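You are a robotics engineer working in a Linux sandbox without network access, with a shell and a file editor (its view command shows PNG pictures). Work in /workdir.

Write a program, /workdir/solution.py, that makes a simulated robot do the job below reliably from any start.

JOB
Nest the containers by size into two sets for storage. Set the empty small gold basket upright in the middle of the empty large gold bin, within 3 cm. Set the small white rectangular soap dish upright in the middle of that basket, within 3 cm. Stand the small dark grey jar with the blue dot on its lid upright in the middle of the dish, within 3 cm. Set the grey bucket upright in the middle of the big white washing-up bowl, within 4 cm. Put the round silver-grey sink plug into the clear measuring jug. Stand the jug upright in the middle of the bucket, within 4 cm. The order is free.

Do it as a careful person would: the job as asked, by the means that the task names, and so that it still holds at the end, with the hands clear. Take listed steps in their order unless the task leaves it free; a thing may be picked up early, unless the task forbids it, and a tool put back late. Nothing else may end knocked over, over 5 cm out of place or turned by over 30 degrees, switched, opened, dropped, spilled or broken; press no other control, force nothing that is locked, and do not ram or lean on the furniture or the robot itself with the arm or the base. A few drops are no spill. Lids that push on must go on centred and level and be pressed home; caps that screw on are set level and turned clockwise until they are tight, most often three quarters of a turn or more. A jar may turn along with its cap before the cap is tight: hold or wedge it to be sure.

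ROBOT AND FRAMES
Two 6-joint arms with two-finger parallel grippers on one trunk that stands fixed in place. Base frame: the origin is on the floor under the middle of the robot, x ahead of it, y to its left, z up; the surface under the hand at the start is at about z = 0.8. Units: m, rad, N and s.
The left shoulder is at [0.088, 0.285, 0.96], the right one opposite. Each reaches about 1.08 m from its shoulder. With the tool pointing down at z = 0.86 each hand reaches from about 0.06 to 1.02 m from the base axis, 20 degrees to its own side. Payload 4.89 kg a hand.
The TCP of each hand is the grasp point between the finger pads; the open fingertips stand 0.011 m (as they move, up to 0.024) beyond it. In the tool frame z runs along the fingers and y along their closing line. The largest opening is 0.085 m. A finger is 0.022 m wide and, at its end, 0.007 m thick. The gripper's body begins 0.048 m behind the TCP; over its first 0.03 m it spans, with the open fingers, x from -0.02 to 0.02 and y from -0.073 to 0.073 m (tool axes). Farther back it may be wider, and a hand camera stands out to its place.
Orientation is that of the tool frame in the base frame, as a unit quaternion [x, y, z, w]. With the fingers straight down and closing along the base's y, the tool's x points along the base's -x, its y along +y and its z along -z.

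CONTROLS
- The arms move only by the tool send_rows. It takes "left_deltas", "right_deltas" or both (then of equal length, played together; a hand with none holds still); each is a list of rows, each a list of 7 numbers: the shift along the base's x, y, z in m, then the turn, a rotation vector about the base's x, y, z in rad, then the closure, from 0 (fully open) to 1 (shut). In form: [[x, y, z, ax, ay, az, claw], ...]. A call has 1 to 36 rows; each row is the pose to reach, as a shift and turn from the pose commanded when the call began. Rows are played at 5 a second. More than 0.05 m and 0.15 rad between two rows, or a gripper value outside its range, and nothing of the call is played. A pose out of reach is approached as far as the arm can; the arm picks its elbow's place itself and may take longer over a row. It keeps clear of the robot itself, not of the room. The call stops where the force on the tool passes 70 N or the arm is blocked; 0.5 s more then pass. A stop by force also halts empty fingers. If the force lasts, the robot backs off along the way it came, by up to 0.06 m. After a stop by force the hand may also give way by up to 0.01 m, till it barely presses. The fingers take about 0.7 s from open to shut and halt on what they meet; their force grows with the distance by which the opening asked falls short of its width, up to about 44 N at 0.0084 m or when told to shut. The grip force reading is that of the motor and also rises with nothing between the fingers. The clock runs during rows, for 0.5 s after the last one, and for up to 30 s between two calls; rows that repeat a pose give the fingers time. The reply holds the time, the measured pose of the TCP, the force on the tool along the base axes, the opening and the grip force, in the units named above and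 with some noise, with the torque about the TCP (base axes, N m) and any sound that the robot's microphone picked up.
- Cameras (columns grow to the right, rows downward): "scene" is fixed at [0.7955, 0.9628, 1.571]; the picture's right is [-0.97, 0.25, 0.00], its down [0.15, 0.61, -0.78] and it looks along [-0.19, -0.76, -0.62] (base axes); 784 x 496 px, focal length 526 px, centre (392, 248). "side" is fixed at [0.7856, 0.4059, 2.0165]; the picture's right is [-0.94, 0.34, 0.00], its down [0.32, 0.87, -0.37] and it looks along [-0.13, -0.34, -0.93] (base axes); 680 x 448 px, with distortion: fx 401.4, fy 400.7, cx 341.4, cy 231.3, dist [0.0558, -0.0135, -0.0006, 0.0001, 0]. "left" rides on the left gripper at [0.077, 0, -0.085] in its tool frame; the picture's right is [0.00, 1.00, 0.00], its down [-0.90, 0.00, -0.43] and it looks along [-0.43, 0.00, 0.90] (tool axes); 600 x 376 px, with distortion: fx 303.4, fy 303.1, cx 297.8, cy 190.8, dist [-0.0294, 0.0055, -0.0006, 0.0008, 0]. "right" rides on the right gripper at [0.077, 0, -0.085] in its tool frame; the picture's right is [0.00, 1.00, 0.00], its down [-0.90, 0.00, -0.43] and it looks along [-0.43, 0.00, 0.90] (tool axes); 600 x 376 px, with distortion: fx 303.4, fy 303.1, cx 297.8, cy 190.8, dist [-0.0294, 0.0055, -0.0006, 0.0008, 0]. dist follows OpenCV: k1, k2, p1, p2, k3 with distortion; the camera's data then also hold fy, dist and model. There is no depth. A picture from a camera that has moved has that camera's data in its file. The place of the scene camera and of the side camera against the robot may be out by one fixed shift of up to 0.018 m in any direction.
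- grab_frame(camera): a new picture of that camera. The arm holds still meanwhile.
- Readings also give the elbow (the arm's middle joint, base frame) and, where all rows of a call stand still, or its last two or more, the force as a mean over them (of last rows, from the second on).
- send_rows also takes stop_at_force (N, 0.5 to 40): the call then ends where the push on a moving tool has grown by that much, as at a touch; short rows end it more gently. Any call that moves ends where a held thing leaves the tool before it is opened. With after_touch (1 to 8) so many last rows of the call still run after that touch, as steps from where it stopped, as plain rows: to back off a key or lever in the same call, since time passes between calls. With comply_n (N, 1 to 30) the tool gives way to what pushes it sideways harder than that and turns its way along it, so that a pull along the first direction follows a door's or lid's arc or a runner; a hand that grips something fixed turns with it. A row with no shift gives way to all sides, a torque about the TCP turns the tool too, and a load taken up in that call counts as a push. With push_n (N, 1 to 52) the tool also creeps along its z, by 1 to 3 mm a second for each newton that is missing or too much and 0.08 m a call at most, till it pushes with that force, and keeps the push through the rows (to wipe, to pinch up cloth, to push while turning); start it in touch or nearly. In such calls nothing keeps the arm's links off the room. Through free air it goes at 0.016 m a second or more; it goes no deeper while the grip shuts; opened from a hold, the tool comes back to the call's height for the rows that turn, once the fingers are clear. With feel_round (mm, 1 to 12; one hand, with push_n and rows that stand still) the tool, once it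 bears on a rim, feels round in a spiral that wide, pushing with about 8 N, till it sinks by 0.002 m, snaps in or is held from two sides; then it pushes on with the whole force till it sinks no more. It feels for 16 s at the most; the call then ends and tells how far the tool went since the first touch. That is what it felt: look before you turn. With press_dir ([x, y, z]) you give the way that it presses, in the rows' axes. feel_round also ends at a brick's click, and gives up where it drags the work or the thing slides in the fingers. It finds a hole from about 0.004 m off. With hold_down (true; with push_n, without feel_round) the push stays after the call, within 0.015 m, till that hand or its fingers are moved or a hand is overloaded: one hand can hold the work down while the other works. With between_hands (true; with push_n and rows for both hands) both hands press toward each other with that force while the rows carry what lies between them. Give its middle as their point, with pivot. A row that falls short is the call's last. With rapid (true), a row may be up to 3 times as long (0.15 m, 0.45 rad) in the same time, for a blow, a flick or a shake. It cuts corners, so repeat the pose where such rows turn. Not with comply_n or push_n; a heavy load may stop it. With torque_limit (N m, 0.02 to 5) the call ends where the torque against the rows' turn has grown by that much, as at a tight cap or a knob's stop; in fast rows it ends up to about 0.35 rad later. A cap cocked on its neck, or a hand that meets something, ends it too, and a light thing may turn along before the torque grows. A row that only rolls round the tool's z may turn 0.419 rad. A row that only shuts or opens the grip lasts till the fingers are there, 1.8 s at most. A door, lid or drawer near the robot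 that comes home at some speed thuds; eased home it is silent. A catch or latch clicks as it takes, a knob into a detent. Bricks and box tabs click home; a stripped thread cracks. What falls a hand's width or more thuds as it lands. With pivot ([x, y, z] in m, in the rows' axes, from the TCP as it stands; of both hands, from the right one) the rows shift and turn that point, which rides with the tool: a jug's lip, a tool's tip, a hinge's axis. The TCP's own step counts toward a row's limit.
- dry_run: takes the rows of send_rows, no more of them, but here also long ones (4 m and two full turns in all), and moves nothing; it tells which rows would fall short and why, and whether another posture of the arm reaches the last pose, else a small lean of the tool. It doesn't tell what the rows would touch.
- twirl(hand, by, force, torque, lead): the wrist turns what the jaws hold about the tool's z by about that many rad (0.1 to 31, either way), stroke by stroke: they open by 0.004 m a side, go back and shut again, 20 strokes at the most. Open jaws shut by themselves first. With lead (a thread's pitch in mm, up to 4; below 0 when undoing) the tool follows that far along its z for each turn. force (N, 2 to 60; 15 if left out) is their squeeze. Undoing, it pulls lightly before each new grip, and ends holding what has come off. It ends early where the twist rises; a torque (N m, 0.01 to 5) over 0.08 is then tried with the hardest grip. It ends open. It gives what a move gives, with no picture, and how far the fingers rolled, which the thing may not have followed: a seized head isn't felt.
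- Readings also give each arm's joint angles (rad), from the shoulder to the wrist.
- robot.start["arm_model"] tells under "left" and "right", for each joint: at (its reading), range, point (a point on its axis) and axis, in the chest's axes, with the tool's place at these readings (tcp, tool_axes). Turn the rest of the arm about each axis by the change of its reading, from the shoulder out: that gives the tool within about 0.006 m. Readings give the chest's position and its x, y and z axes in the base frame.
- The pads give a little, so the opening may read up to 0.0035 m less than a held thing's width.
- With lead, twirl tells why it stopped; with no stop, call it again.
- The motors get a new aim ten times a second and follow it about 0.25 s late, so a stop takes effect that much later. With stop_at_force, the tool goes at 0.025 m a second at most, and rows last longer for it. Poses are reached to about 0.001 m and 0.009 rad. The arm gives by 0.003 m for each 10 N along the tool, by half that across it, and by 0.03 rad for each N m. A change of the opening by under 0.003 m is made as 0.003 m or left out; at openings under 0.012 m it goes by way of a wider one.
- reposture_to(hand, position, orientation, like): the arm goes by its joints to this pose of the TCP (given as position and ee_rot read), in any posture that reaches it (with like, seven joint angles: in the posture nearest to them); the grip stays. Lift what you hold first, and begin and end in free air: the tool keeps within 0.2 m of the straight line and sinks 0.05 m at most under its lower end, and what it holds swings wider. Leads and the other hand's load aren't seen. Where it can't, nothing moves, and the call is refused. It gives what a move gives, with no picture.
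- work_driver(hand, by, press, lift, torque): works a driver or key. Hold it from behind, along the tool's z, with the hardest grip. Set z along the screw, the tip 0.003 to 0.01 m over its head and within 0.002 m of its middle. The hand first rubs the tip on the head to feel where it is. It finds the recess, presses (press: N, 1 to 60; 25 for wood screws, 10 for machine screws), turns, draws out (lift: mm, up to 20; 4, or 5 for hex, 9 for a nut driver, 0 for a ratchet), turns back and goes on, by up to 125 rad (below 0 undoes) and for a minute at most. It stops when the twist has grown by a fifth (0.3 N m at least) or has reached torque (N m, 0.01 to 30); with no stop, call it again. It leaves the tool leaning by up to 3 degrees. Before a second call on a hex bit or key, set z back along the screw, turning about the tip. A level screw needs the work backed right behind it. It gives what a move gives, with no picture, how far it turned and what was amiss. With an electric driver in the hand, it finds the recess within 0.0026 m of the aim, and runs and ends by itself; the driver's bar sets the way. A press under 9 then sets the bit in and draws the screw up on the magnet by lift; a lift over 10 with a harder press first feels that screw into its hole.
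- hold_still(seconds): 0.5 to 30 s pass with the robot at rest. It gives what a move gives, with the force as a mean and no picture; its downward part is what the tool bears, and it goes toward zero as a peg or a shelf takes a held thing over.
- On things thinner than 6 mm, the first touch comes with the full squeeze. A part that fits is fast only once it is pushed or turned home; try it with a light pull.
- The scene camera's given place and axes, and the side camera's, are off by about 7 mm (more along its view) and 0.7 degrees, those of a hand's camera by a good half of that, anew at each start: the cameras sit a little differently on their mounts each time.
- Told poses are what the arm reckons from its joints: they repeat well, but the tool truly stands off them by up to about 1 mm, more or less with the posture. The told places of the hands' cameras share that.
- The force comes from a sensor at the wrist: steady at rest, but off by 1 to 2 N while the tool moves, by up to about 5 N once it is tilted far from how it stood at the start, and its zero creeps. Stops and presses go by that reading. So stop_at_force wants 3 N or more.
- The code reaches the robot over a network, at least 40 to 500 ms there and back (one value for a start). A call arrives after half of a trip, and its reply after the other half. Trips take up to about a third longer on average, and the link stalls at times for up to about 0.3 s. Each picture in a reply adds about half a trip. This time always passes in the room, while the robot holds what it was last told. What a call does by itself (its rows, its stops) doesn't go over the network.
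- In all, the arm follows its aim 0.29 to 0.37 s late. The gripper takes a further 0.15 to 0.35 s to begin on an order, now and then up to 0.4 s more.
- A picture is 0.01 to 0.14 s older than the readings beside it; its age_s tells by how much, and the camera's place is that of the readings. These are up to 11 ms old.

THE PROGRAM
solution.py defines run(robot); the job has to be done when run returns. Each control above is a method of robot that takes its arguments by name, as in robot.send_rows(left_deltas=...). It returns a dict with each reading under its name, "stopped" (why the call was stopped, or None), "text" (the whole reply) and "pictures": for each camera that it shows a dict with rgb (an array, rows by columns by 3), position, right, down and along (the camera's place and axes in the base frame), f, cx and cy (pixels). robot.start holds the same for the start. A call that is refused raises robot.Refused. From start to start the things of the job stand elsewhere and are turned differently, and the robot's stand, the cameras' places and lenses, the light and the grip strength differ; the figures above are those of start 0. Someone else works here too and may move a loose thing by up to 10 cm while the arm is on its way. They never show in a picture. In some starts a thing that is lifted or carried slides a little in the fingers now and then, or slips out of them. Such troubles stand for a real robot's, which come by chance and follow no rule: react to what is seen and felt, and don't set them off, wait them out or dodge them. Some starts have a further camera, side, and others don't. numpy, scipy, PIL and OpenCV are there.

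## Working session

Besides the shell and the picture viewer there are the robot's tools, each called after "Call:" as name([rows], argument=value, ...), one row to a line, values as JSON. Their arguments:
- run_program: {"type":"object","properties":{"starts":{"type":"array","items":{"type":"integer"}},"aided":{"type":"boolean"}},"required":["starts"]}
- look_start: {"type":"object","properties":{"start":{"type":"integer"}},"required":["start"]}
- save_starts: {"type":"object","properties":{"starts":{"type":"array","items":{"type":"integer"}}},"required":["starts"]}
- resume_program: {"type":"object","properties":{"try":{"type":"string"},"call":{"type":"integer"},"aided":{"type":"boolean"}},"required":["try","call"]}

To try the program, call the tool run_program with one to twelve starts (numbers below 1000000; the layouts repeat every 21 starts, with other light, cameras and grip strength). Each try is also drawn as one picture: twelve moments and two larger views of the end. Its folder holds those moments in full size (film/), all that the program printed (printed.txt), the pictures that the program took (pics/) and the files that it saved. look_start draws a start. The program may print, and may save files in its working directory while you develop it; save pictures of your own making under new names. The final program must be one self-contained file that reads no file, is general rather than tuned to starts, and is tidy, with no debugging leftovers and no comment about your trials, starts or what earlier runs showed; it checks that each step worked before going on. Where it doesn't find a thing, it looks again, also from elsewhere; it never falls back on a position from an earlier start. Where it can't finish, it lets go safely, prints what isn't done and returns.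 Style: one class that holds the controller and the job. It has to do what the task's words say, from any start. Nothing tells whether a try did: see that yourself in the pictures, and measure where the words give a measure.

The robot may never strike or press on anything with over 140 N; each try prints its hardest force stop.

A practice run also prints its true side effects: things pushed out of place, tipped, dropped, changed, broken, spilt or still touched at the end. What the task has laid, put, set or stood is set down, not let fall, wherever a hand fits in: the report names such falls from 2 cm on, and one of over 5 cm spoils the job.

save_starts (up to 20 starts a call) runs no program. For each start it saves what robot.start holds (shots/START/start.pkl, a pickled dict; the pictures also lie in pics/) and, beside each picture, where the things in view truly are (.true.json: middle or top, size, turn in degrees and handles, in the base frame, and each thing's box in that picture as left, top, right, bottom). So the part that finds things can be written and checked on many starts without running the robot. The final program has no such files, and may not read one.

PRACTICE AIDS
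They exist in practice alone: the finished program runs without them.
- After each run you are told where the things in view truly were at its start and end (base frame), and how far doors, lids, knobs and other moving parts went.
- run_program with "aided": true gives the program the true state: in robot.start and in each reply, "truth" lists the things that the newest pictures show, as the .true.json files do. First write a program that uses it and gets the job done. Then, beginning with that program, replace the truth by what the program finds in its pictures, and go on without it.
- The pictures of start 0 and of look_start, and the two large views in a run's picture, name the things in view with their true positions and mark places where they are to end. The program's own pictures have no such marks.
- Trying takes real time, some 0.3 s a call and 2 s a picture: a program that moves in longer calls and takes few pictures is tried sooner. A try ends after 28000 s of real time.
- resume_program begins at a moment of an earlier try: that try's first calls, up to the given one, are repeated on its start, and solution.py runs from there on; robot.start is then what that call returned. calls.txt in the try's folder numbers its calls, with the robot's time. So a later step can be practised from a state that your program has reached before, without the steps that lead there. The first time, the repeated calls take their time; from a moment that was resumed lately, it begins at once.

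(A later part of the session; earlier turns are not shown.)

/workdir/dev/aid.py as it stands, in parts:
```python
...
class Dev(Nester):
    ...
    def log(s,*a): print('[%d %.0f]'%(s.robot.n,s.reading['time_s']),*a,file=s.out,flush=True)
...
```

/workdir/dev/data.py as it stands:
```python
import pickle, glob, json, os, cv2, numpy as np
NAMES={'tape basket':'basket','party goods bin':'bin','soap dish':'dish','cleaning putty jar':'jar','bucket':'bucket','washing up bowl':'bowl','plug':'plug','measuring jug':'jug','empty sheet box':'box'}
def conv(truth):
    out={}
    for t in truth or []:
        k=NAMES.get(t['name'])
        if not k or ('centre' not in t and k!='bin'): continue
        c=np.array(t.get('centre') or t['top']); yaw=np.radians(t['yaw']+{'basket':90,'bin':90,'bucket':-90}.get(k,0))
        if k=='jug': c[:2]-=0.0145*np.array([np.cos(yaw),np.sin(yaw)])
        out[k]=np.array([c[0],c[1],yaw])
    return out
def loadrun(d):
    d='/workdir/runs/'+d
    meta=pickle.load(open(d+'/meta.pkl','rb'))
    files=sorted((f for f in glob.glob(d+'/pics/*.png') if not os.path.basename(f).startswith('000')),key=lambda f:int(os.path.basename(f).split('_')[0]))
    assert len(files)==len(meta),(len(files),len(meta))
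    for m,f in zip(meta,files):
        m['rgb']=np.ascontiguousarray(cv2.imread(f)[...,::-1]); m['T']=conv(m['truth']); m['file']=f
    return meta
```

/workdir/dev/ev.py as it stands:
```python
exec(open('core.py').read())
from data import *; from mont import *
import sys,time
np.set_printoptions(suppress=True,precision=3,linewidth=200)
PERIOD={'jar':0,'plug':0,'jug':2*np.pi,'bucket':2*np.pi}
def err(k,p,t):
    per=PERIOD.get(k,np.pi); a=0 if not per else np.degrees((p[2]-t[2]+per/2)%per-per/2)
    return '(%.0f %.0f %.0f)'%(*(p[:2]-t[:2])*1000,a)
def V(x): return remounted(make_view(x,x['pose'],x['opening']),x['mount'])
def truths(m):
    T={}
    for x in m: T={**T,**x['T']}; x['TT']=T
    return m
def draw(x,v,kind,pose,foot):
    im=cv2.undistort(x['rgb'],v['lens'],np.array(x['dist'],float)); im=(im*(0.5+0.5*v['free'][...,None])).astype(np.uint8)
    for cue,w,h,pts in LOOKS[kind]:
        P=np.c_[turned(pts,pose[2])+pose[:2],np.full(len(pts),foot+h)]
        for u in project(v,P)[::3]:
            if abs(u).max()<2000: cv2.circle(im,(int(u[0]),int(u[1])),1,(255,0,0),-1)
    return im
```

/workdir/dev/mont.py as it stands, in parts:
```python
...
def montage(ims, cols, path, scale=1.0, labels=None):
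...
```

Call:
run_program(starts=[3,10,61,62,63,64,65,66,67,68], aided=true)

```text
start 3: the program ran to its end; ended at 598 s after 247 calls; force stops 0; side effects: none; picture: runs/014_start3/film.png
truly, at the start (base frame, m): tape basket middle [0.503, 0.438, 0.859], turned -90.0 degrees; party goods bin top [1.05, 0.129, 0.803], turned -91.0 degrees; soap dish middle [0.478, 0.06, 0.81], turned -90.0 degrees; tape basket top [0.503, 0.438, 0.803], turned -90.0 degrees; cleaning putty jar middle [0.55, 0.18, 0.835], turned -90.0 degrees; soap dish top [0.478, 0.06, 0.805], turned -90.0 degrees; bucket middle [0.97, -0.18, 0.932], turned -90.0 degrees; basin top [0.549, -0.274, 0.804], turned -175.0 degrees; plug middle [0.752, -0.572, 0.813], turned -34.0 degrees; measuring jug middle [0.654, -0.007, 0.872], turned -176.0 degrees; bucket top [0.97, -0.18, 0.804], turned -90.0 degrees; cleaning putty jar lid middle [0.55, 0.18, 0.869], turned -90.0 degrees; washing up bowl middle [0.549, -0.274, 0.875], turned -175.0 degrees; bucket handle middle [0.837, -0.18, 1.038], turned to 93.0 degrees (shut 93.0, open -93.0); cleaning rag middle [0.684, 0.221, 0.805], its own corners [[0.62, 0.288, 0.801], [0.619, 0.284, 0.803], [0.616, 0.283, 0.805], [0.625, 0.289, 0.808]], 27% lying open; empty sheet box middle [0.47, -0.52, 0.865], turned -110.0 degrees
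truly, at the end (base frame, m): tape basket middle [1.052, 0.117, 0.862], turned 101.0 degrees; party goods bin top [1.05, 0.129, 0.803], turned -91.0 degrees; soap dish middle [1.049, 0.115, 0.816], turned 101.0 degrees; tape basket top [1.052, 0.117, 0.806], turned 101.0 degrees; cleaning putty jar middle [1.05, 0.115, 0.846], turned 131.0 degrees; soap dish top [1.049, 0.115, 0.811], turned 101.0 degrees; bucket middle [0.543, -0.273, 0.936], turned -100.0 degrees; basin top [0.549, -0.274, 0.804], turned -175.0 degrees; plug middle [0.55, -0.293, 0.825], turned -15.0 degrees; measuring jug middle [0.535, -0.284, 0.88], turned 146.0 degrees; bucket top [0.543, -0.273, 0.808], turned -100.0 degrees; bucket handle middle [0.413, -0.251, 1.042], turned to 93.0 degrees (shut 93.0, open -93.0); empty sheet box middle [0.47, -0.52, 0.865], turned -110.0 degrees; washing up bowl middle [0.549, -0.274, 0.875], turned -175.0 degrees
truly, parts that move: bucket handle turns from 93 (shut) to -93 (open) degrees: 93 at the start, 93 to 93 on the way, 93 at the end; staple remover handle turns from 0 (shut) to 16 (open) degrees: -0 at the start, -0 to -0 on the way, -0 at the end

start 10: the program ran to its end; ended at 536 s after 225 calls; force stops 0; side effects: none; picture: runs/014_start10/film.png
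truly, at the start (base frame, m): tape basket middle [0.343, 0.428, 0.859], turned -90.0 degrees; party goods bin top [0.95, 0.129, 0.803], turned -91.0 degrees; soap dish middle [0.314, 0.049, 0.81], turned -90.0 degrees; tape basket top [0.343, 0.428, 0.803], turned -90.0 degrees; cleaning putty jar middle [0.45, 0.18, 0.835], turned -90.0 degrees; soap dish top [0.314, 0.049, 0.805], turned -90.0 degrees; bucket middle [0.87, -0.18, 0.932], turned -90.0 degrees; basin top [0.423, -0.213, 0.804], turned 91.0 degrees; plug middle [0.72, -0.579, 0.813], turned -75.0 degrees; measuring jug middle [0.585, 0.05, 0.872], turned 0.0 degrees; bucket top [0.87, -0.18, 0.804], turned -90.0 degrees; bucket handle middle [0.737, -0.18, 1.038], turned to 93.0 degrees (shut 93.0, open -93.0); washing up bowl middle [0.423, -0.213, 0.875], turned 91.0 degrees; cleaning putty jar lid middle [0.45, 0.18, 0.869], turned -90.0 degrees; cleaning rag middle [0.584, 0.221, 0.805], its own corners [[0.52, 0.288, 0.801], [0.519, 0.284, 0.803], [0.516, 0.283, 0.805], [0.525, 0.289, 0.808]], 27% lying open; cleaning rag middle [0.57, 0.476, 0.836], its own corners [[0.6, 0.549, 0.806], [0.596, 0.546, 0.805], [0.592, 0.546, 0.804], [0.582, 0.549, 0.804]], 11% lying open
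truly, at the end (base frame, m): tape basket middle [0.954, 0.117, 0.862], turned 102.0 degrees; party goods bin top [0.95, 0.129, 0.803], turned -91.0 degrees; soap dish middle [0.951, 0.116, 0.816], turned 102.0 degrees; tape basket top [0.954, 0.117, 0.806], turned 102.0 degrees; cleaning putty jar middle [0.951, 0.115, 0.846], turned 148.0 degrees; soap dish top [0.951, 0.116, 0.811], turned 102.0 degrees; bucket middle [0.422, -0.214, 0.936], turned -93.0 degrees; basin top [0.423, -0.213, 0.804], turned 91.0 degrees; plug middle [0.408, -0.196, 0.825], turned -72.0 degrees; measuring jug middle [0.424, -0.204, 0.88], turned -20.0 degrees; bucket top [0.422, -0.214, 0.808], turned -93.0 degrees; bucket handle middle [0.289, -0.208, 1.042], turned to 93.0 degrees (shut 93.0, open -93.0); empty sheet box middle [0.37, -0.52, 0.865], turned -110.0 degrees; cleaning rag middle [0.57, 0.476, 0.836], its own corners [[0.6, 0.549, 0.806], [0.596, 0.546, 0.805], [0.592, 0.546, 0.804], [0.582, 0.549, 0.804]], 11% lying open; cleaning rag middle [0.583, 0.473, 0.836], its own corners [[0.614, 0.541, 0.805], [0.611, 0.539, 0.804], [0.607, 0.539, 0.804], [0.601, 0.542, 0.807]], 13% lying open; cleaning rag middle [0.595, 0.479, 0.835], its own corners [[0.629, 0.544, 0.805], [0.626, 0.541, 0.804], [0.622, 0.541, 0.804], [0.616, 0.544, 0.806]], 15% lying open
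truly, parts that move: bucket handle turns from 93 (shut) to -93 (open) degrees: 93 at the start, 93 to 93 on the way, 93 at the end; staple remover handle turns from 0 (shut) to 16 (open) degrees: -0 at the start, -0 to -0 on the way, -0 at the end

start 61: the program ran to its end; ended at 621 s after 232 calls; force stops 0; side effects: none; picture: runs/014_start61/film.png
truly, at the start (base frame, m): tape basket middle [0.441, 0.453, 0.859], turned -90.0 degrees; party goods bin top [1.0, 0.23, 0.803], turned -91.0 degrees; soap dish middle [0.361, 0.242, 0.81], turned -90.0 degrees; tape basket top [0.441, 0.453, 0.803], turned -90.0 degrees; cleaning putty jar middle [0.5, 0.28, 0.835], turned -90.0 degrees; soap dish top [0.361, 0.242, 0.805], turned -90.0 degrees; bucket middle [0.92, -0.08, 0.932], turned -90.0 degrees; basin top [0.498, -0.13, 0.804], turned 85.0 degrees; plug middle [0.519, -0.417, 0.813], turned 101.0 degrees; measuring jug middle [0.635, 0.15, 0.872], turned 0.0 degrees; bucket top [0.92, -0.08, 0.804], turned -90.0 degrees; washing up bowl middle [0.498, -0.13, 0.875], turned 85.0 degrees; bucket handle middle [0.787, -0.08, 1.038], turned to 93.0 degrees (shut 93.0, open -93.0); cleaning putty jar lid middle [0.5, 0.28, 0.869], turned -90.0 degrees; empty sheet box middle [0.42, -0.42, 0.865], turned -110.0 degrees
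truly, at the end (base frame, m): tape basket middle [1.007, 0.218, 0.862], turned 102.0 degrees; party goods bin top [1.0, 0.229, 0.803], turned -91.0 degrees; soap dish middle [1.003, 0.217, 0.816], turned 102.0 degrees; tape basket top [1.007, 0.218, 0.806], turned 102.0 degrees; cleaning putty jar middle [1.004, 0.216, 0.846], turned 162.0 degrees; soap dish top [1.003, 0.217, 0.811], turned 102.0 degrees; bucket middle [0.5, -0.129, 0.936], turned -94.0 degrees; basin top [0.498, -0.13, 0.804], turned 85.0 degrees; plug middle [0.482, -0.116, 0.825], turned 152.0 degrees; measuring jug middle [0.499, -0.121, 0.88], turned -13.0 degrees; bucket top [0.5, -0.129, 0.808], turned -94.0 degrees; empty sheet box middle [0.42, -0.42, 0.865], turned -110.0 degrees; bucket handle middle [0.368, -0.119, 1.042], turned to 93.0 degrees (shut 93.0, open -93.0)
truly, parts that move: bucket handle turns from 93 (shut) to -93 (open) degrees: 93 at the start, 93 to 93 on the way, 93 at the end; staple remover handle turns from 0 (shut) to 16 (open) degrees: -0 at the start, -0 to -0 on the way, -0 at the end

start 62: the program ran to its end; ended at 534 s after 225 calls; force stops 0; side effects: none; picture: runs/014_start62/film.png
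truly, at the start (base frame, m): tape basket middle [0.463, 0.421, 0.859], turned -90.0 degrees; party goods bin top [1.0, 0.129, 0.803], turned -91.0 degrees; soap dish middle [0.392, 0.122, 0.81], turned -90.0 degrees; tape basket top [0.463, 0.421, 0.803], turned -90.0 degrees; cleaning putty jar middle [0.5, 0.18, 0.835], turned -90.0 degrees; soap dish top [0.392, 0.122, 0.805], turned -90.0 degrees; bucket middle [0.92, -0.18, 0.932], turned -90.0 degrees; basin top [0.459, -0.211, 0.804], turned 5.0 degrees; plug middle [0.709, -0.571, 0.813], turned -21.0 degrees; measuring jug middle [0.683, 0.055, 0.872], turned 0.0 degrees; bucket top [0.92, -0.18, 0.804], turned -90.0 degrees; cleaning putty jar lid middle [0.5, 0.18, 0.869], turned -90.0 degrees; washing up bowl middle [0.459, -0.211, 0.875], turned 5.0 degrees; cleaning rag middle [0.634, 0.221, 0.805], its own corners [[0.57, 0.288, 0.801], [0.569, 0.284, 0.803], [0.566, 0.283, 0.805], [0.575, 0.289, 0.808]], 27% lying open; bucket handle middle [0.787, -0.18, 1.038], turned to 93.0 degrees (shut 93.0, open -93.0); round dusting brush middle [0.758, 0.16, 0.825], turned -90.0 degrees
truly, at the end (base frame, m): tape basket middle [1.007, 0.12, 0.862], turned 102.0 degrees; party goods bin top [1.0, 0.129, 0.803], turned -91.0 degrees; soap dish middle [1.003, 0.118, 0.816], turned 102.0 degrees; tape basket top [1.007, 0.12, 0.806], turned 102.0 degrees; cleaning putty jar middle [1.004, 0.117, 0.846], turned 132.0 degrees; soap dish top [1.003, 0.118, 0.811], turned 102.0 degrees; bucket middle [0.447, -0.212, 0.936], turned -96.0 degrees; basin top [0.459, -0.211, 0.804], turned 5.0 degrees; plug middle [0.429, -0.22, 0.825], turned 7.0 degrees; measuring jug middle [0.443, -0.223, 0.88], turned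 -15.0 degrees; bucket top [0.447, -0.212, 0.808], turned -96.0 degrees; bucket handle middle [0.315, -0.198, 1.042], turned to 93.0 degrees (shut 93.0, open -93.0); empty sheet box middle [0.42, -0.52, 0.865], turned -110.0 degrees
truly, parts that move: bucket handle turns from 93 (shut) to -93 (open) degrees: 93 at the start, 93 to 93 on the way, 93 at the end; staple remover handle turns from 0 (shut) to 16 (open) degrees: -0 at the start, -0 to -0 on the way, -0 at the end

start 63: the program ran to its end; ended at 619 s after 225 calls; force stops 0; side effects: none; picture: runs/014_start63/film.png
truly, at the start (base frame, m): tape basket middle [0.467, 0.532, 0.859], turned -90.0 degrees; party goods bin top [1.05, 0.229, 0.803], turned -91.0 degrees; soap dish middle [0.381, 0.178, 0.81], turned -90.0 degrees; tape basket top [0.467, 0.532, 0.803], turned -90.0 degrees; cleaning putty jar middle [0.55, 0.28, 0.835], turned -90.0 degrees; soap dish top [0.381, 0.178, 0.805], turned -90.0 degrees; bucket middle [0.97, -0.08, 0.932], turned -90.0 degrees; basin top [0.565, -0.184, 0.804], turned 179.0 degrees; plug middle [0.786, -0.487, 0.813], turned 134.0 degrees; measuring jug middle [0.685, 0.15, 0.872], turned 0.0 degrees; bucket top [0.97, -0.08, 0.804], turned -90.0 degrees; washing up bowl middle [0.565, -0.184, 0.875], turned 179.0 degrees; cleaning putty jar lid middle [0.55, 0.28, 0.869], turned -90.0 degrees; bucket handle middle [0.837, -0.08, 1.038], turned to 93.0 degrees (shut 93.0, open -93.0)
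truly, at the end (base frame, m): tape basket middle [1.057, 0.218, 0.862], turned 101.0 degrees; party goods bin top [1.05, 0.229, 0.803], turned -91.0 degrees; soap dish middle [1.059, 0.217, 0.816], turned 101.0 degrees; tape basket top [1.057, 0.218, 0.806], turned 101.0 degrees; cleaning putty jar middle [1.059, 0.218, 0.846], turned 131.0 degrees; soap dish top [1.059, 0.217, 0.811], turned 101.0 degrees; bucket middle [0.56, -0.183, 0.936], turned -91.0 degrees; basin top [0.565, -0.184, 0.804], turned 179.0 degrees; plug middle [0.561, -0.165, 0.825], turned 96.0 degrees; measuring jug middle [0.577, -0.172, 0.88], turned -29.0 degrees; bucket top [0.56, -0.183, 0.808], turned -91.0 degrees; bucket handle middle [0.427, -0.181, 1.042], turned to 93.0 degrees (shut 93.0, open -93.0); empty sheet box middle [0.47, -0.42, 0.865], turned -110.0 degrees
truly, parts that move: bucket handle turns from 93 (shut) to -93 (open) degrees: 93 at the start, 93 to 93 on the way, 93 at the end; staple remover handle turns from 0 (shut) to 16 (open) degrees: -0 at the start, -0 to -0 on the way, -0 at the end

start 64: the program ran to its end; ended at 538 s after 225 calls; force stops 0; side effects: none; picture: runs/014_start64/film.png
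truly, at the start (base frame, m): tape basket middle [0.405, 0.341, 0.859], turned -90.0 degrees; party goods bin top [1.0, 0.129, 0.803], turned -91.0 degrees; soap dish middle [0.45, 0.042, 0.81], turned -90.0 degrees; tape basket top [0.405, 0.341, 0.803], turned -90.0 degrees; cleaning putty jar middle [0.5, 0.18, 0.835], turned -90.0 degrees; soap dish top [0.45, 0.042, 0.805], turned -90.0 degrees; bucket middle [0.92, -0.18, 0.932], turned -90.0 degrees; basin top [0.509, -0.254, 0.804], turned -179.0 degrees; plug middle [0.716, -0.575, 0.813], turned -97.0 degrees; measuring jug middle [0.609, 0.045, 0.872], turned 10.0 degrees; bucket top [0.92, -0.18, 0.804], turned -90.0 degrees; bucket handle middle [0.787, -0.18, 1.038], turned to 93.0 degrees (shut 93.0, open -93.0); washing up bowl middle [0.509, -0.254, 0.875], turned -179.0 degrees; cleaning putty jar lid middle [0.5, 0.18, 0.869], turned -90.0 degrees
truly, at the end (base frame, m): tape basket middle [1.006, 0.118, 0.862], turned 102.0 degrees; party goods bin top [1.0, 0.129, 0.803], turned -91.0 degrees; soap dish middle [1.003, 0.117, 0.816], turned 102.0 degrees; tape basket top [1.006, 0.118, 0.806], turned 102.0 degrees; cleaning putty jar middle [1.003, 0.116, 0.846], turned 162.0 degrees; soap dish top [1.003, 0.117, 0.811], turned 102.0 degrees; bucket middle [0.507, -0.254, 0.936], turned -105.0 degrees; basin top [0.509, -0.254, 0.804], turned -179.0 degrees; plug middle [0.493, -0.239, 0.825], turned -74.0 degrees; measuring jug middle [0.51, -0.245, 0.88], turned -19.0 degrees; bucket top [0.507, -0.254, 0.808], turned -105.0 degrees; bucket handle middle [0.379, -0.22, 1.042], turned to 93.0 degrees (shut 93.0, open -93.0); empty sheet box middle [0.42, -0.52, 0.865], turned -110.0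 degrees; washing up bowl middle [0.509, -0.254, 0.875], turned -179.0 degrees; cleaning rag middle [0.62, 0.476, 0.836], its own corners [[0.65, 0.549, 0.806], [0.646, 0.546, 0.805], [0.642, 0.546, 0.804], [0.632, 0.549, 0.804]], 11% lying open
truly, parts that move: bucket handle turns from 93 (shut) to -93 (open) degrees: 93 at the start, 93 to 93 on the way, 93 at the end; staple remover handle turns from 0 (shut) to 16 (open) degrees: -0 at the start, -0 to -0 on the way, -0 at the end

start 65: the program ran to its end; ended at 615 s after 254 calls; force stops 0; side effects: none; picture: runs/014_start65/film.png
truly, at the start (base frame, m): tape basket middle [0.484, 0.436, 0.859], turned -90.0 degrees; party goods bin top [1.05, 0.179, 0.803], turned -91.0 degrees; soap dish middle [0.392, 0.209, 0.81], turned -90.0 degrees; tape basket top [0.484, 0.436, 0.803], turned -90.0 degrees; cleaning putty jar middle [0.55, 0.23, 0.835], turned -90.0 degrees; soap dish top [0.392, 0.209, 0.805], turned -90.0 degrees; bucket middle [0.941, -0.125, 0.932], turned -3.0 degrees; basin top [0.558, -0.165, 0.804], turned 172.0 degrees; plug middle [0.747, -0.491, 0.813], turned 4.0 degrees; measuring jug middle [0.685, 0.1, 0.872], turned 0.0 degrees; bucket top [0.941, -0.125, 0.804], turned -3.0 degrees; cleaning putty jar lid middle [0.55, 0.23, 0.869], turned -90.0 degrees; washing up bowl middle [0.558, -0.165, 0.875], turned 172.0 degrees
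truly, at the end (base frame, m): tape basket middle [1.054, 0.169, 0.862], turned 102.0 degrees; party goods bin top [1.05, 0.179, 0.803], turned -91.0 degrees; soap dish middle [1.051, 0.167, 0.816], turned 102.0 degrees; tape basket top [1.054, 0.169, 0.806], turned 102.0 degrees; cleaning putty jar middle [1.051, 0.167, 0.846], turned 132.0 degrees; soap dish top [1.051, 0.167, 0.811], turned 102.0 degrees; bucket middle [0.553, -0.172, 0.936], turned 8.0 degrees; basin top [0.558, -0.165, 0.804], turned 172.0 degrees; plug middle [0.535, -0.158, 0.825], turned 50.0 degrees; measuring jug middle [0.553, -0.161, 0.88], turned -10.0 degrees; bucket top [0.553, -0.172, 0.808], turned 8.0 degrees; bucket handle middle [0.571, -0.303, 1.042], turned to 93.0 degrees (shut 93.0, open -93.0); empty sheet box middle [0.47, -0.47, 0.865], turned -110.0 degrees
truly, parts that move: bucket handle turns from 93 (shut) to -93 (open) degrees: 93 at the start, 93 to 93 on the way, 93 at the end; staple remover handle turns from 0 (shut) to 16 (open) degrees: -0 at the start, -0 to -0 on the way, -0 at the end

start 66: the program ran to its end; ended at 579 s after 227 calls; force stops 0; side effects: none; picture: runs/014_start66/film.png
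truly, at the start (base frame, m): tape basket middle [0.503, 0.438, 0.859], turned -90.0 degrees; party goods bin top [1.05, 0.129, 0.803], turned -91.0 degrees; soap dish middle [0.478, 0.06, 0.81], turned -90.0 degrees; tape basket top [0.503, 0.438, 0.803], turned -90.0 degrees; cleaning putty jar middle [0.55, 0.18, 0.835], turned -90.0 degrees; soap dish top [0.478, 0.06, 0.805], turned -90.0 degrees; bucket middle [0.97, -0.18, 0.932], turned -90.0 degrees; basin top [0.549, -0.274, 0.804], turned -175.0 degrees; plug middle [0.752, -0.572, 0.813], turned -34.0 degrees; measuring jug middle [0.654, -0.007, 0.872], turned -176.0 degrees; bucket top [0.97, -0.18, 0.804], turned -90.0 degrees; cleaning putty jar lid middle [0.55, 0.18, 0.869], turned -90.0 degrees; cleaning rag middle [0.684, 0.221, 0.805], its own corners [[0.62, 0.288, 0.801], [0.619, 0.284, 0.803], [0.616, 0.283, 0.805], [0.625, 0.289, 0.808]], 27% lying open; washing up bowl middle [0.549, -0.274, 0.875], turned -175.0 degrees; round dusting brush middle [0.808, 0.16, 0.825], turned -90.0 degrees
truly, at the end (base frame, m): tape basket middle [1.053, 0.118, 0.862], turned 102.0 degrees; party goods bin top [1.05, 0.129, 0.803], turned -91.0 degrees; soap dish middle [1.05, 0.118, 0.816], turned 102.0 degrees; tape basket top [1.053, 0.118, 0.806], turned 102.0 degrees; cleaning putty jar middle [1.051, 0.116, 0.846], turned 132.0 degrees; soap dish top [1.05, 0.118, 0.811], turned 102.0 degrees; bucket middle [0.549, -0.27, 0.936], turned -102.0 degrees; basin top [0.549, -0.274, 0.804], turned -175.0 degrees; plug middle [0.548, -0.291, 0.825], turned -22.0 degrees; measuring jug middle [0.535, -0.28, 0.88], turned 140.0 degrees; bucket top [0.549, -0.27, 0.808], turned -102.0 degrees;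 bucket handle middle [0.419, -0.243, 1.042], turned to 93.0 degrees (shut 93.0, open -93.0); empty sheet box middle [0.47, -0.52, 0.865], turned -110.0 degrees; washing up bowl middle [0.549, -0.274, 0.875], turned -175.0 degrees
truly, parts that move: bucket handle turns from 93 (shut) to -93 (open) degrees: 93 at the start, 93 to 93 on the way, 93 at the end; staple remover handle turns from 0 (shut) to 16 (open) degrees: -0 at the start, -0 to -0 on the way, -0 at the end

start 67: the program ran to its end; ended at 635 s after 232 calls; force stops 0; side effects: none; picture: runs/014_start67/film.png
truly, at the start (base frame, m): tape basket middle [0.505, 0.48, 0.859], turned -90.0 degrees; party goods bin top [1.05, 0.179, 0.803], turned -91.0 degrees; soap dish middle [0.437, 0.146, 0.81], turned -90.0 degrees; tape basket top [0.505, 0.48, 0.803], turned -90.0 degrees; cleaning putty jar middle [0.55, 0.23, 0.835], turned -90.0 degrees; soap dish top [0.437, 0.146, 0.805], turned -90.0 degrees; bucket middle [0.97, -0.13, 0.932], turned -90.0 degrees; basin top [0.517, -0.187, 0.804], turned 86.0 degrees; plug middle [0.572, -0.443, 0.813], turned 20.0 degrees; measuring jug middle [0.639, 0.101, 0.872], turned 5.0 degrees; bucket top [0.97, -0.13, 0.804], turned -90.0 degrees; cleaning putty jar lid middle [0.55, 0.23, 0.869], turned -90.0 degrees; washing up bowl middle [0.517, -0.187, 0.875], turned 86.0 degrees; cleaning rag middle [0.684, 0.271, 0.805], its own corners [[0.62, 0.338, 0.801], [0.619, 0.334, 0.803], [0.616, 0.333, 0.805], [0.625, 0.339, 0.808]], 27% lying open; bucket handle middle [0.837, -0.13, 1.038], turned to 93.0 degrees (shut 93.0, open -93.0)
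truly, at the end (base frame, m): tape basket middle [1.048, 0.169, 0.862], turned 102.0 degrees; party goods bin top [1.05, 0.179, 0.803], turned -91.0 degrees; soap dish middle [1.045, 0.168, 0.816], turned 102.0 degrees; tape basket top [1.048, 0.169, 0.806], turned 102.0 degrees; cleaning putty jar middle [1.046, 0.166, 0.846], turned 147.0 degrees; soap dish top [1.045, 0.168, 0.811], turned 102.0 degrees; bucket middle [0.511, -0.188, 0.936], turned -94.0 degrees; basin top [0.517, -0.187, 0.804], turned 86.0 degrees; plug middle [0.485, -0.192, 0.825], turned -28.0 degrees; measuring jug middle [0.504, -0.198, 0.88], turned -18.0 degrees; bucket top [0.511, -0.188, 0.808], turned -94.0 degrees; bucket handle middle [0.378, -0.179, 1.042], turned to 93.0 degrees (shut 93.0, open -93.0); empty sheet box middle [0.47, -0.47, 0.865], turned -110.0 degrees
truly, parts that move: bucket handle turns from 93 (shut) to -93 (open) degrees: 93 at the start, 93 to 93 on the way, 93 at the end; staple remover handle turns from 0 (shut) to 16 (open) degrees: -0 at the start, -0 to -0 on the way, -0 at the end

start 68: the program ran to its end; ended at 942 s after 441 calls; force stops 0; side effects: none; picture: runs/014_start68/film.png
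truly, at the start (base frame, m): tape basket middle [0.439, 0.374, 0.859], turned -90.0 degrees; party goods bin top [1.0, 0.13, 0.803], turned -91.0 degrees; soap dish middle [0.357, 0.051, 0.81], turned -90.0 degrees; tape basket top [0.439, 0.374, 0.803], turned -90.0 degrees; cleaning putty jar middle [0.5, 0.18, 0.835], turned -90.0 degrees; soap dish top [0.357, 0.051, 0.805], turned -90.0 degrees; bucket middle [0.92, -0.18, 0.932], turned -90.0 degrees; basin top [0.467, -0.244, 0.804], turned 176.0 degrees; plug middle [0.503, -0.482, 0.813], turned -84.0 degrees; measuring jug middle [0.635, 0.05, 0.872], turned 0.0 degrees; bucket top [0.92, -0.18, 0.804], turned -90.0 degrees; cleaning putty jar lid middle [0.5, 0.18, 0.869], turned -90.0 degrees; washing up bowl middle [0.467, -0.244, 0.875], turned 176.0 degrees; bucket handle middle [0.787, -0.18, 1.038], turned to 93.0 degrees (shut 93.0, open -93.0); cleaning rag middle [0.634, 0.221, 0.805], its own corners [[0.57, 0.288, 0.801], [0.569, 0.285, 0.803], [0.566, 0.283, 0.805], [0.575, 0.289, 0.808]], 27% lying open; round dusting brush middle [0.758, 0.16, 0.825], turned -90.0 degrees
truly, at the end (base frame, m): tape basket middle [1.005, 0.116, 0.862], turned 101.0 degrees; party goods bin top [1.0, 0.129, 0.803], turned -91.0 degrees; soap dish middle [1.009, 0.117, 0.816], turned 101.0 degrees; tape basket top [1.005, 0.116, 0.806], turned 101.0 degrees; cleaning putty jar middle [1.009, 0.117, 0.846], turned 132.0 degrees; soap dish top [1.009, 0.117, 0.811], turned 101.0 degrees; bucket middle [0.456, -0.246, 0.936], turned -89.0 degrees; basin top [0.467, -0.244, 0.804], turned 176.0 degrees; plug middle [0.534, -0.418, 0.813], turned -87.0 degrees; measuring jug middle [0.456, -0.235, 0.88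], turned -15.0 degrees; bucket top [0.456, -0.246, 0.808], turned -89.0 degrees; bucket handle middle [0.323, -0.248, 1.042], turned to 93.0 degrees (shut 93.0, open -93.0); empty sheet box middle [0.42, -0.52, 0.865], turned -110.0 degrees; washing up bowl middle [0.467, -0.244, 0.875], turned 176.0 degrees
truly, parts that move: bucket handle turns from 93 (shut) to -93 (open) degrees: 93 at the start, 93 to 93 on the way, 93 at the end; staple remover handle turns from 0 (shut) to 16 (open) degrees: -0 at the start, -0 to -0 on the way, -0 at the end
Not done: the plug is not in its place in the jug.
```

```bash
cd /workdir/dev; cat > rep.sh <<'E'
# anomalies of a run
for d in /workdir/runs/$1_start*; do echo == $(basename $d) $(grep ' lower' $d/log.txt | awk '{printf "%d ", $6*1000}'); grep -E 'MOVED|miss|short|failed|False|no grasp|Error|Trace' $d/log.txt | cut -c1-${2:-170} | head -${3:-14}; done
E
sh rep.sh 014; grep -h 'glance \(bowl\|bin\) held' ../runs/014_*/log.txt | awk '{print $4,$7,$8,$9,$10,$14,$15}' | sort | tr '\n' ';'; echo; grep -A12 'look plug' ../runs/014_start68/log.txt | head -16 | cut -c1-190
```

```text
== 014_start10 0 1 3 11 0 3
== 014_start3 3 2 3 0 0 3
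[67 160]   short [-0.001 -0.001 -0.056] z 0.938 w 0.0384 [-0.2, -0.4, -0.9] stopped in row 5 (left hand): the held thing left the tool; the commanded pose is now the 
[67 160]   bring False z 0.938 w 0.0384 [-0.2, -0.4, -0.9] [0.06, -0.04, 0.0]
== 014_start61 0 1 3 4 3 5
== 014_start62 0 1 3 0 0 1
== 014_start63 0 26 3 0 3 1
== 014_start64 5 1 3 0 2 1
== 014_start65 0 1 3 0 0 2
[41 104]   short [ 0.  0. -0.] z 0.863 w 0.0 [0.1, -0.4, -0.2] stopped in row 6 (left hand): the held thing left the tool; the commanded pose is now the 
[41 104]   bring False z 0.863 w 0.0 [0.1, -0.4, -0.2] [0.04, 0.01, 0.0]
== 014_start66 0 1 4 -2 2 2
== 014_start67 0 1 3 0 0 4
== 014_start68 0 1 1 0 0
[98 219]   take failed 0.0403
[116 248]   take failed 0.0403
[134 277]   take failed 0.0403
[152 306]   take failed 0.0403
[170 335]   take failed 0.0403
[188 367]   take failed 0.0403
[190 372] !! MOVED plug [0.031 0.064] -3 look jug
[262 506] look plug False 32 plug(-32 -64 0°)0.01 z0.800 tilt0
[434 920] look plug False 32 plug(-32 -64 0°)0.02 z0.800 tilt0
bin (-0 -0 -1°) 0.60 z1.014 tilt3(1;bin (2 1 -1°) 0.56 z1.007 tilt4(5;bin (3 0 -0°) 0.49 z1.015 tilt3(1;bin (3 1 -1°) 0.54 z1.017 tilt3(1;bin (3 2 -0°) 0.54 z1.018 tilt3(1;bin (3 3 -1°) 0.53 z1.026 tilt3(2;bin (4 1 -0°) 0.53 z1.025 tilt4(-0;bin (4 2 -0°) 0.53 z1.011 tilt3(1;bin (5 2 -0°) 0.54 z1.026 tilt3(1;bin (6 3 0°) 0.48 z1.035 tilt3(2;bowl (-0 -1 -0°) 0.69 z1.020 tilt1(10;bowl (-0 2 0°) 0.74 z1.020 tilt1(12;bowl (-0 2 0°) 0.78 z1.027 tilt0(5;bowl (-1 -0 0°) 0.87 z1.010 tilt3(9;bowl (-1 1 -0°) 0.86 z1.027 tilt1(5;bowl (-1 2 -0°) 0.79 z1.027 tilt2(3;bowl (-2 0 -0°) 0.77 z1.010 tilt3(1;bowl (0 -0 0°) 0.81 z1.028 tilt0(7;bowl (0 1 0°) 0.73 z1.025 tilt1(7;bowl (2 0 -1°) 0.76 z1.027 tilt1(6;
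[92 207] look plug True 3 plug(-1 -0 0°)1.00 z0.800 tilt0
[92 207]   grasp [ 0.5  -0.48  0.84  1.31  0.    0.  ] clear 0.001 land [0.62 0.05 0.89 1.57 0.   0.  ] cost 0.06 clear 0.000 0.1s
[95 213]   glance plug True (-1 1 0°) 0.95 w 0.0403
[98 219]   take failed 0.0403
[104 228] look jug True 3 jug(-1 0 0°)1.13 z0.800 tilt0
[110 237] look plug True 3 plug(-1 0 0°)0.99 z0.800 tilt0
[110 237]   grasp [ 0.5  -0.48  0.84  1.31  0.    0.  ] clear 0.002 land [0.62 0.05 0.89 1.57 0.   0.  ] cost 0.06 clear 0.000 0.1s
[113 242]   glance plug True (-1 1 0°) 0.94 w 0.0403
[116 248]   take failed 0.0403
[122 257] look jug True 3 jug(-1 -0 0°)1.13 z0.800 tilt0
[128 266] look plug True 3 plug(-1 -0 0°)1.00 z0.800 tilt0
[128 266]   grasp [ 0.5  -0.48  0.84  1.31  0.    0.  ] clear 0.001 land [0.62 0.05 0.89 1.57 0.   0.  ] cost 0.06 clear 0.000 0.1s
[131 272]   glance plug True (-1 1 0°) 0.95 w 0.0403
[134 277]   take failed 0.0403
[140 286] look jug True 3 jug(-1 0 0°)1.16 z0.800 tilt0
[146 296] look plug True 3 plug(-1 -0 0°)1.00 z0.800 tilt0
```

```bash
cd /workdir/dev; grep -E 'grasp \[ 0\.5 +-0\.48' ../runs/014_start68/log.txt | cut -c1-70; grep -E '^(9[5-8]|18[5-8]) ' ../runs/014_start68/calls.txt; python - <<'E'
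exec(open('ev.py').read())
m=truths(loadrun('014_start68'))
a=[x for x in m if x['call'] in (88,90,92,95,185)]+[x for x in m if x['tag']=='look plug' and x['call']>190][:1]
montage([x['rgb'] for x in a],3,'../view/a.png',0.85,labels=[x['call'] for x in a])
print([t for t in a[0]['truth'] if 'sheet' in t['name']])
E
```

```text
[92 207]   grasp [ 0.5  -0.48  0.84  1.31  0.    0.  ] clear 0.001 lan
[110 237]   grasp [ 0.5  -0.48  0.84  1.31  0.    0.  ] clear 0.002 la
[128 266]   grasp [ 0.5  -0.48  0.84  1.31  0.    0.  ] clear 0.001 la
[146 296]   grasp [ 0.5  -0.48  0.84  1.31  0.    0.  ] clear 0.001 la
[164 324]   grasp [ 0.5  -0.48  0.84  1.31  0.    0.  ] clear 0.002 la
[182 353]   grasp [ 0.5  -0.48  0.84  0.52  0.    0.  ] clear 0.000 la
95 213.6 s grab_frame
96 215.3 s send_rows
97 216.5 s send_rows
98 218.9 s send_rows
185 359.1 s grab_frame
186 363.4 s send_rows
187 364.6 s send_rows
188 367.1 s send_rows
[{'name': 'empty sheet box', 'centre': [0.42, -0.52, 0.865], 'size': [0.1, 0.035, 0.13], 'yaw': -110.0, 'tilt': 0, 'foot_top_z': [0.8, 0.93]}]
```

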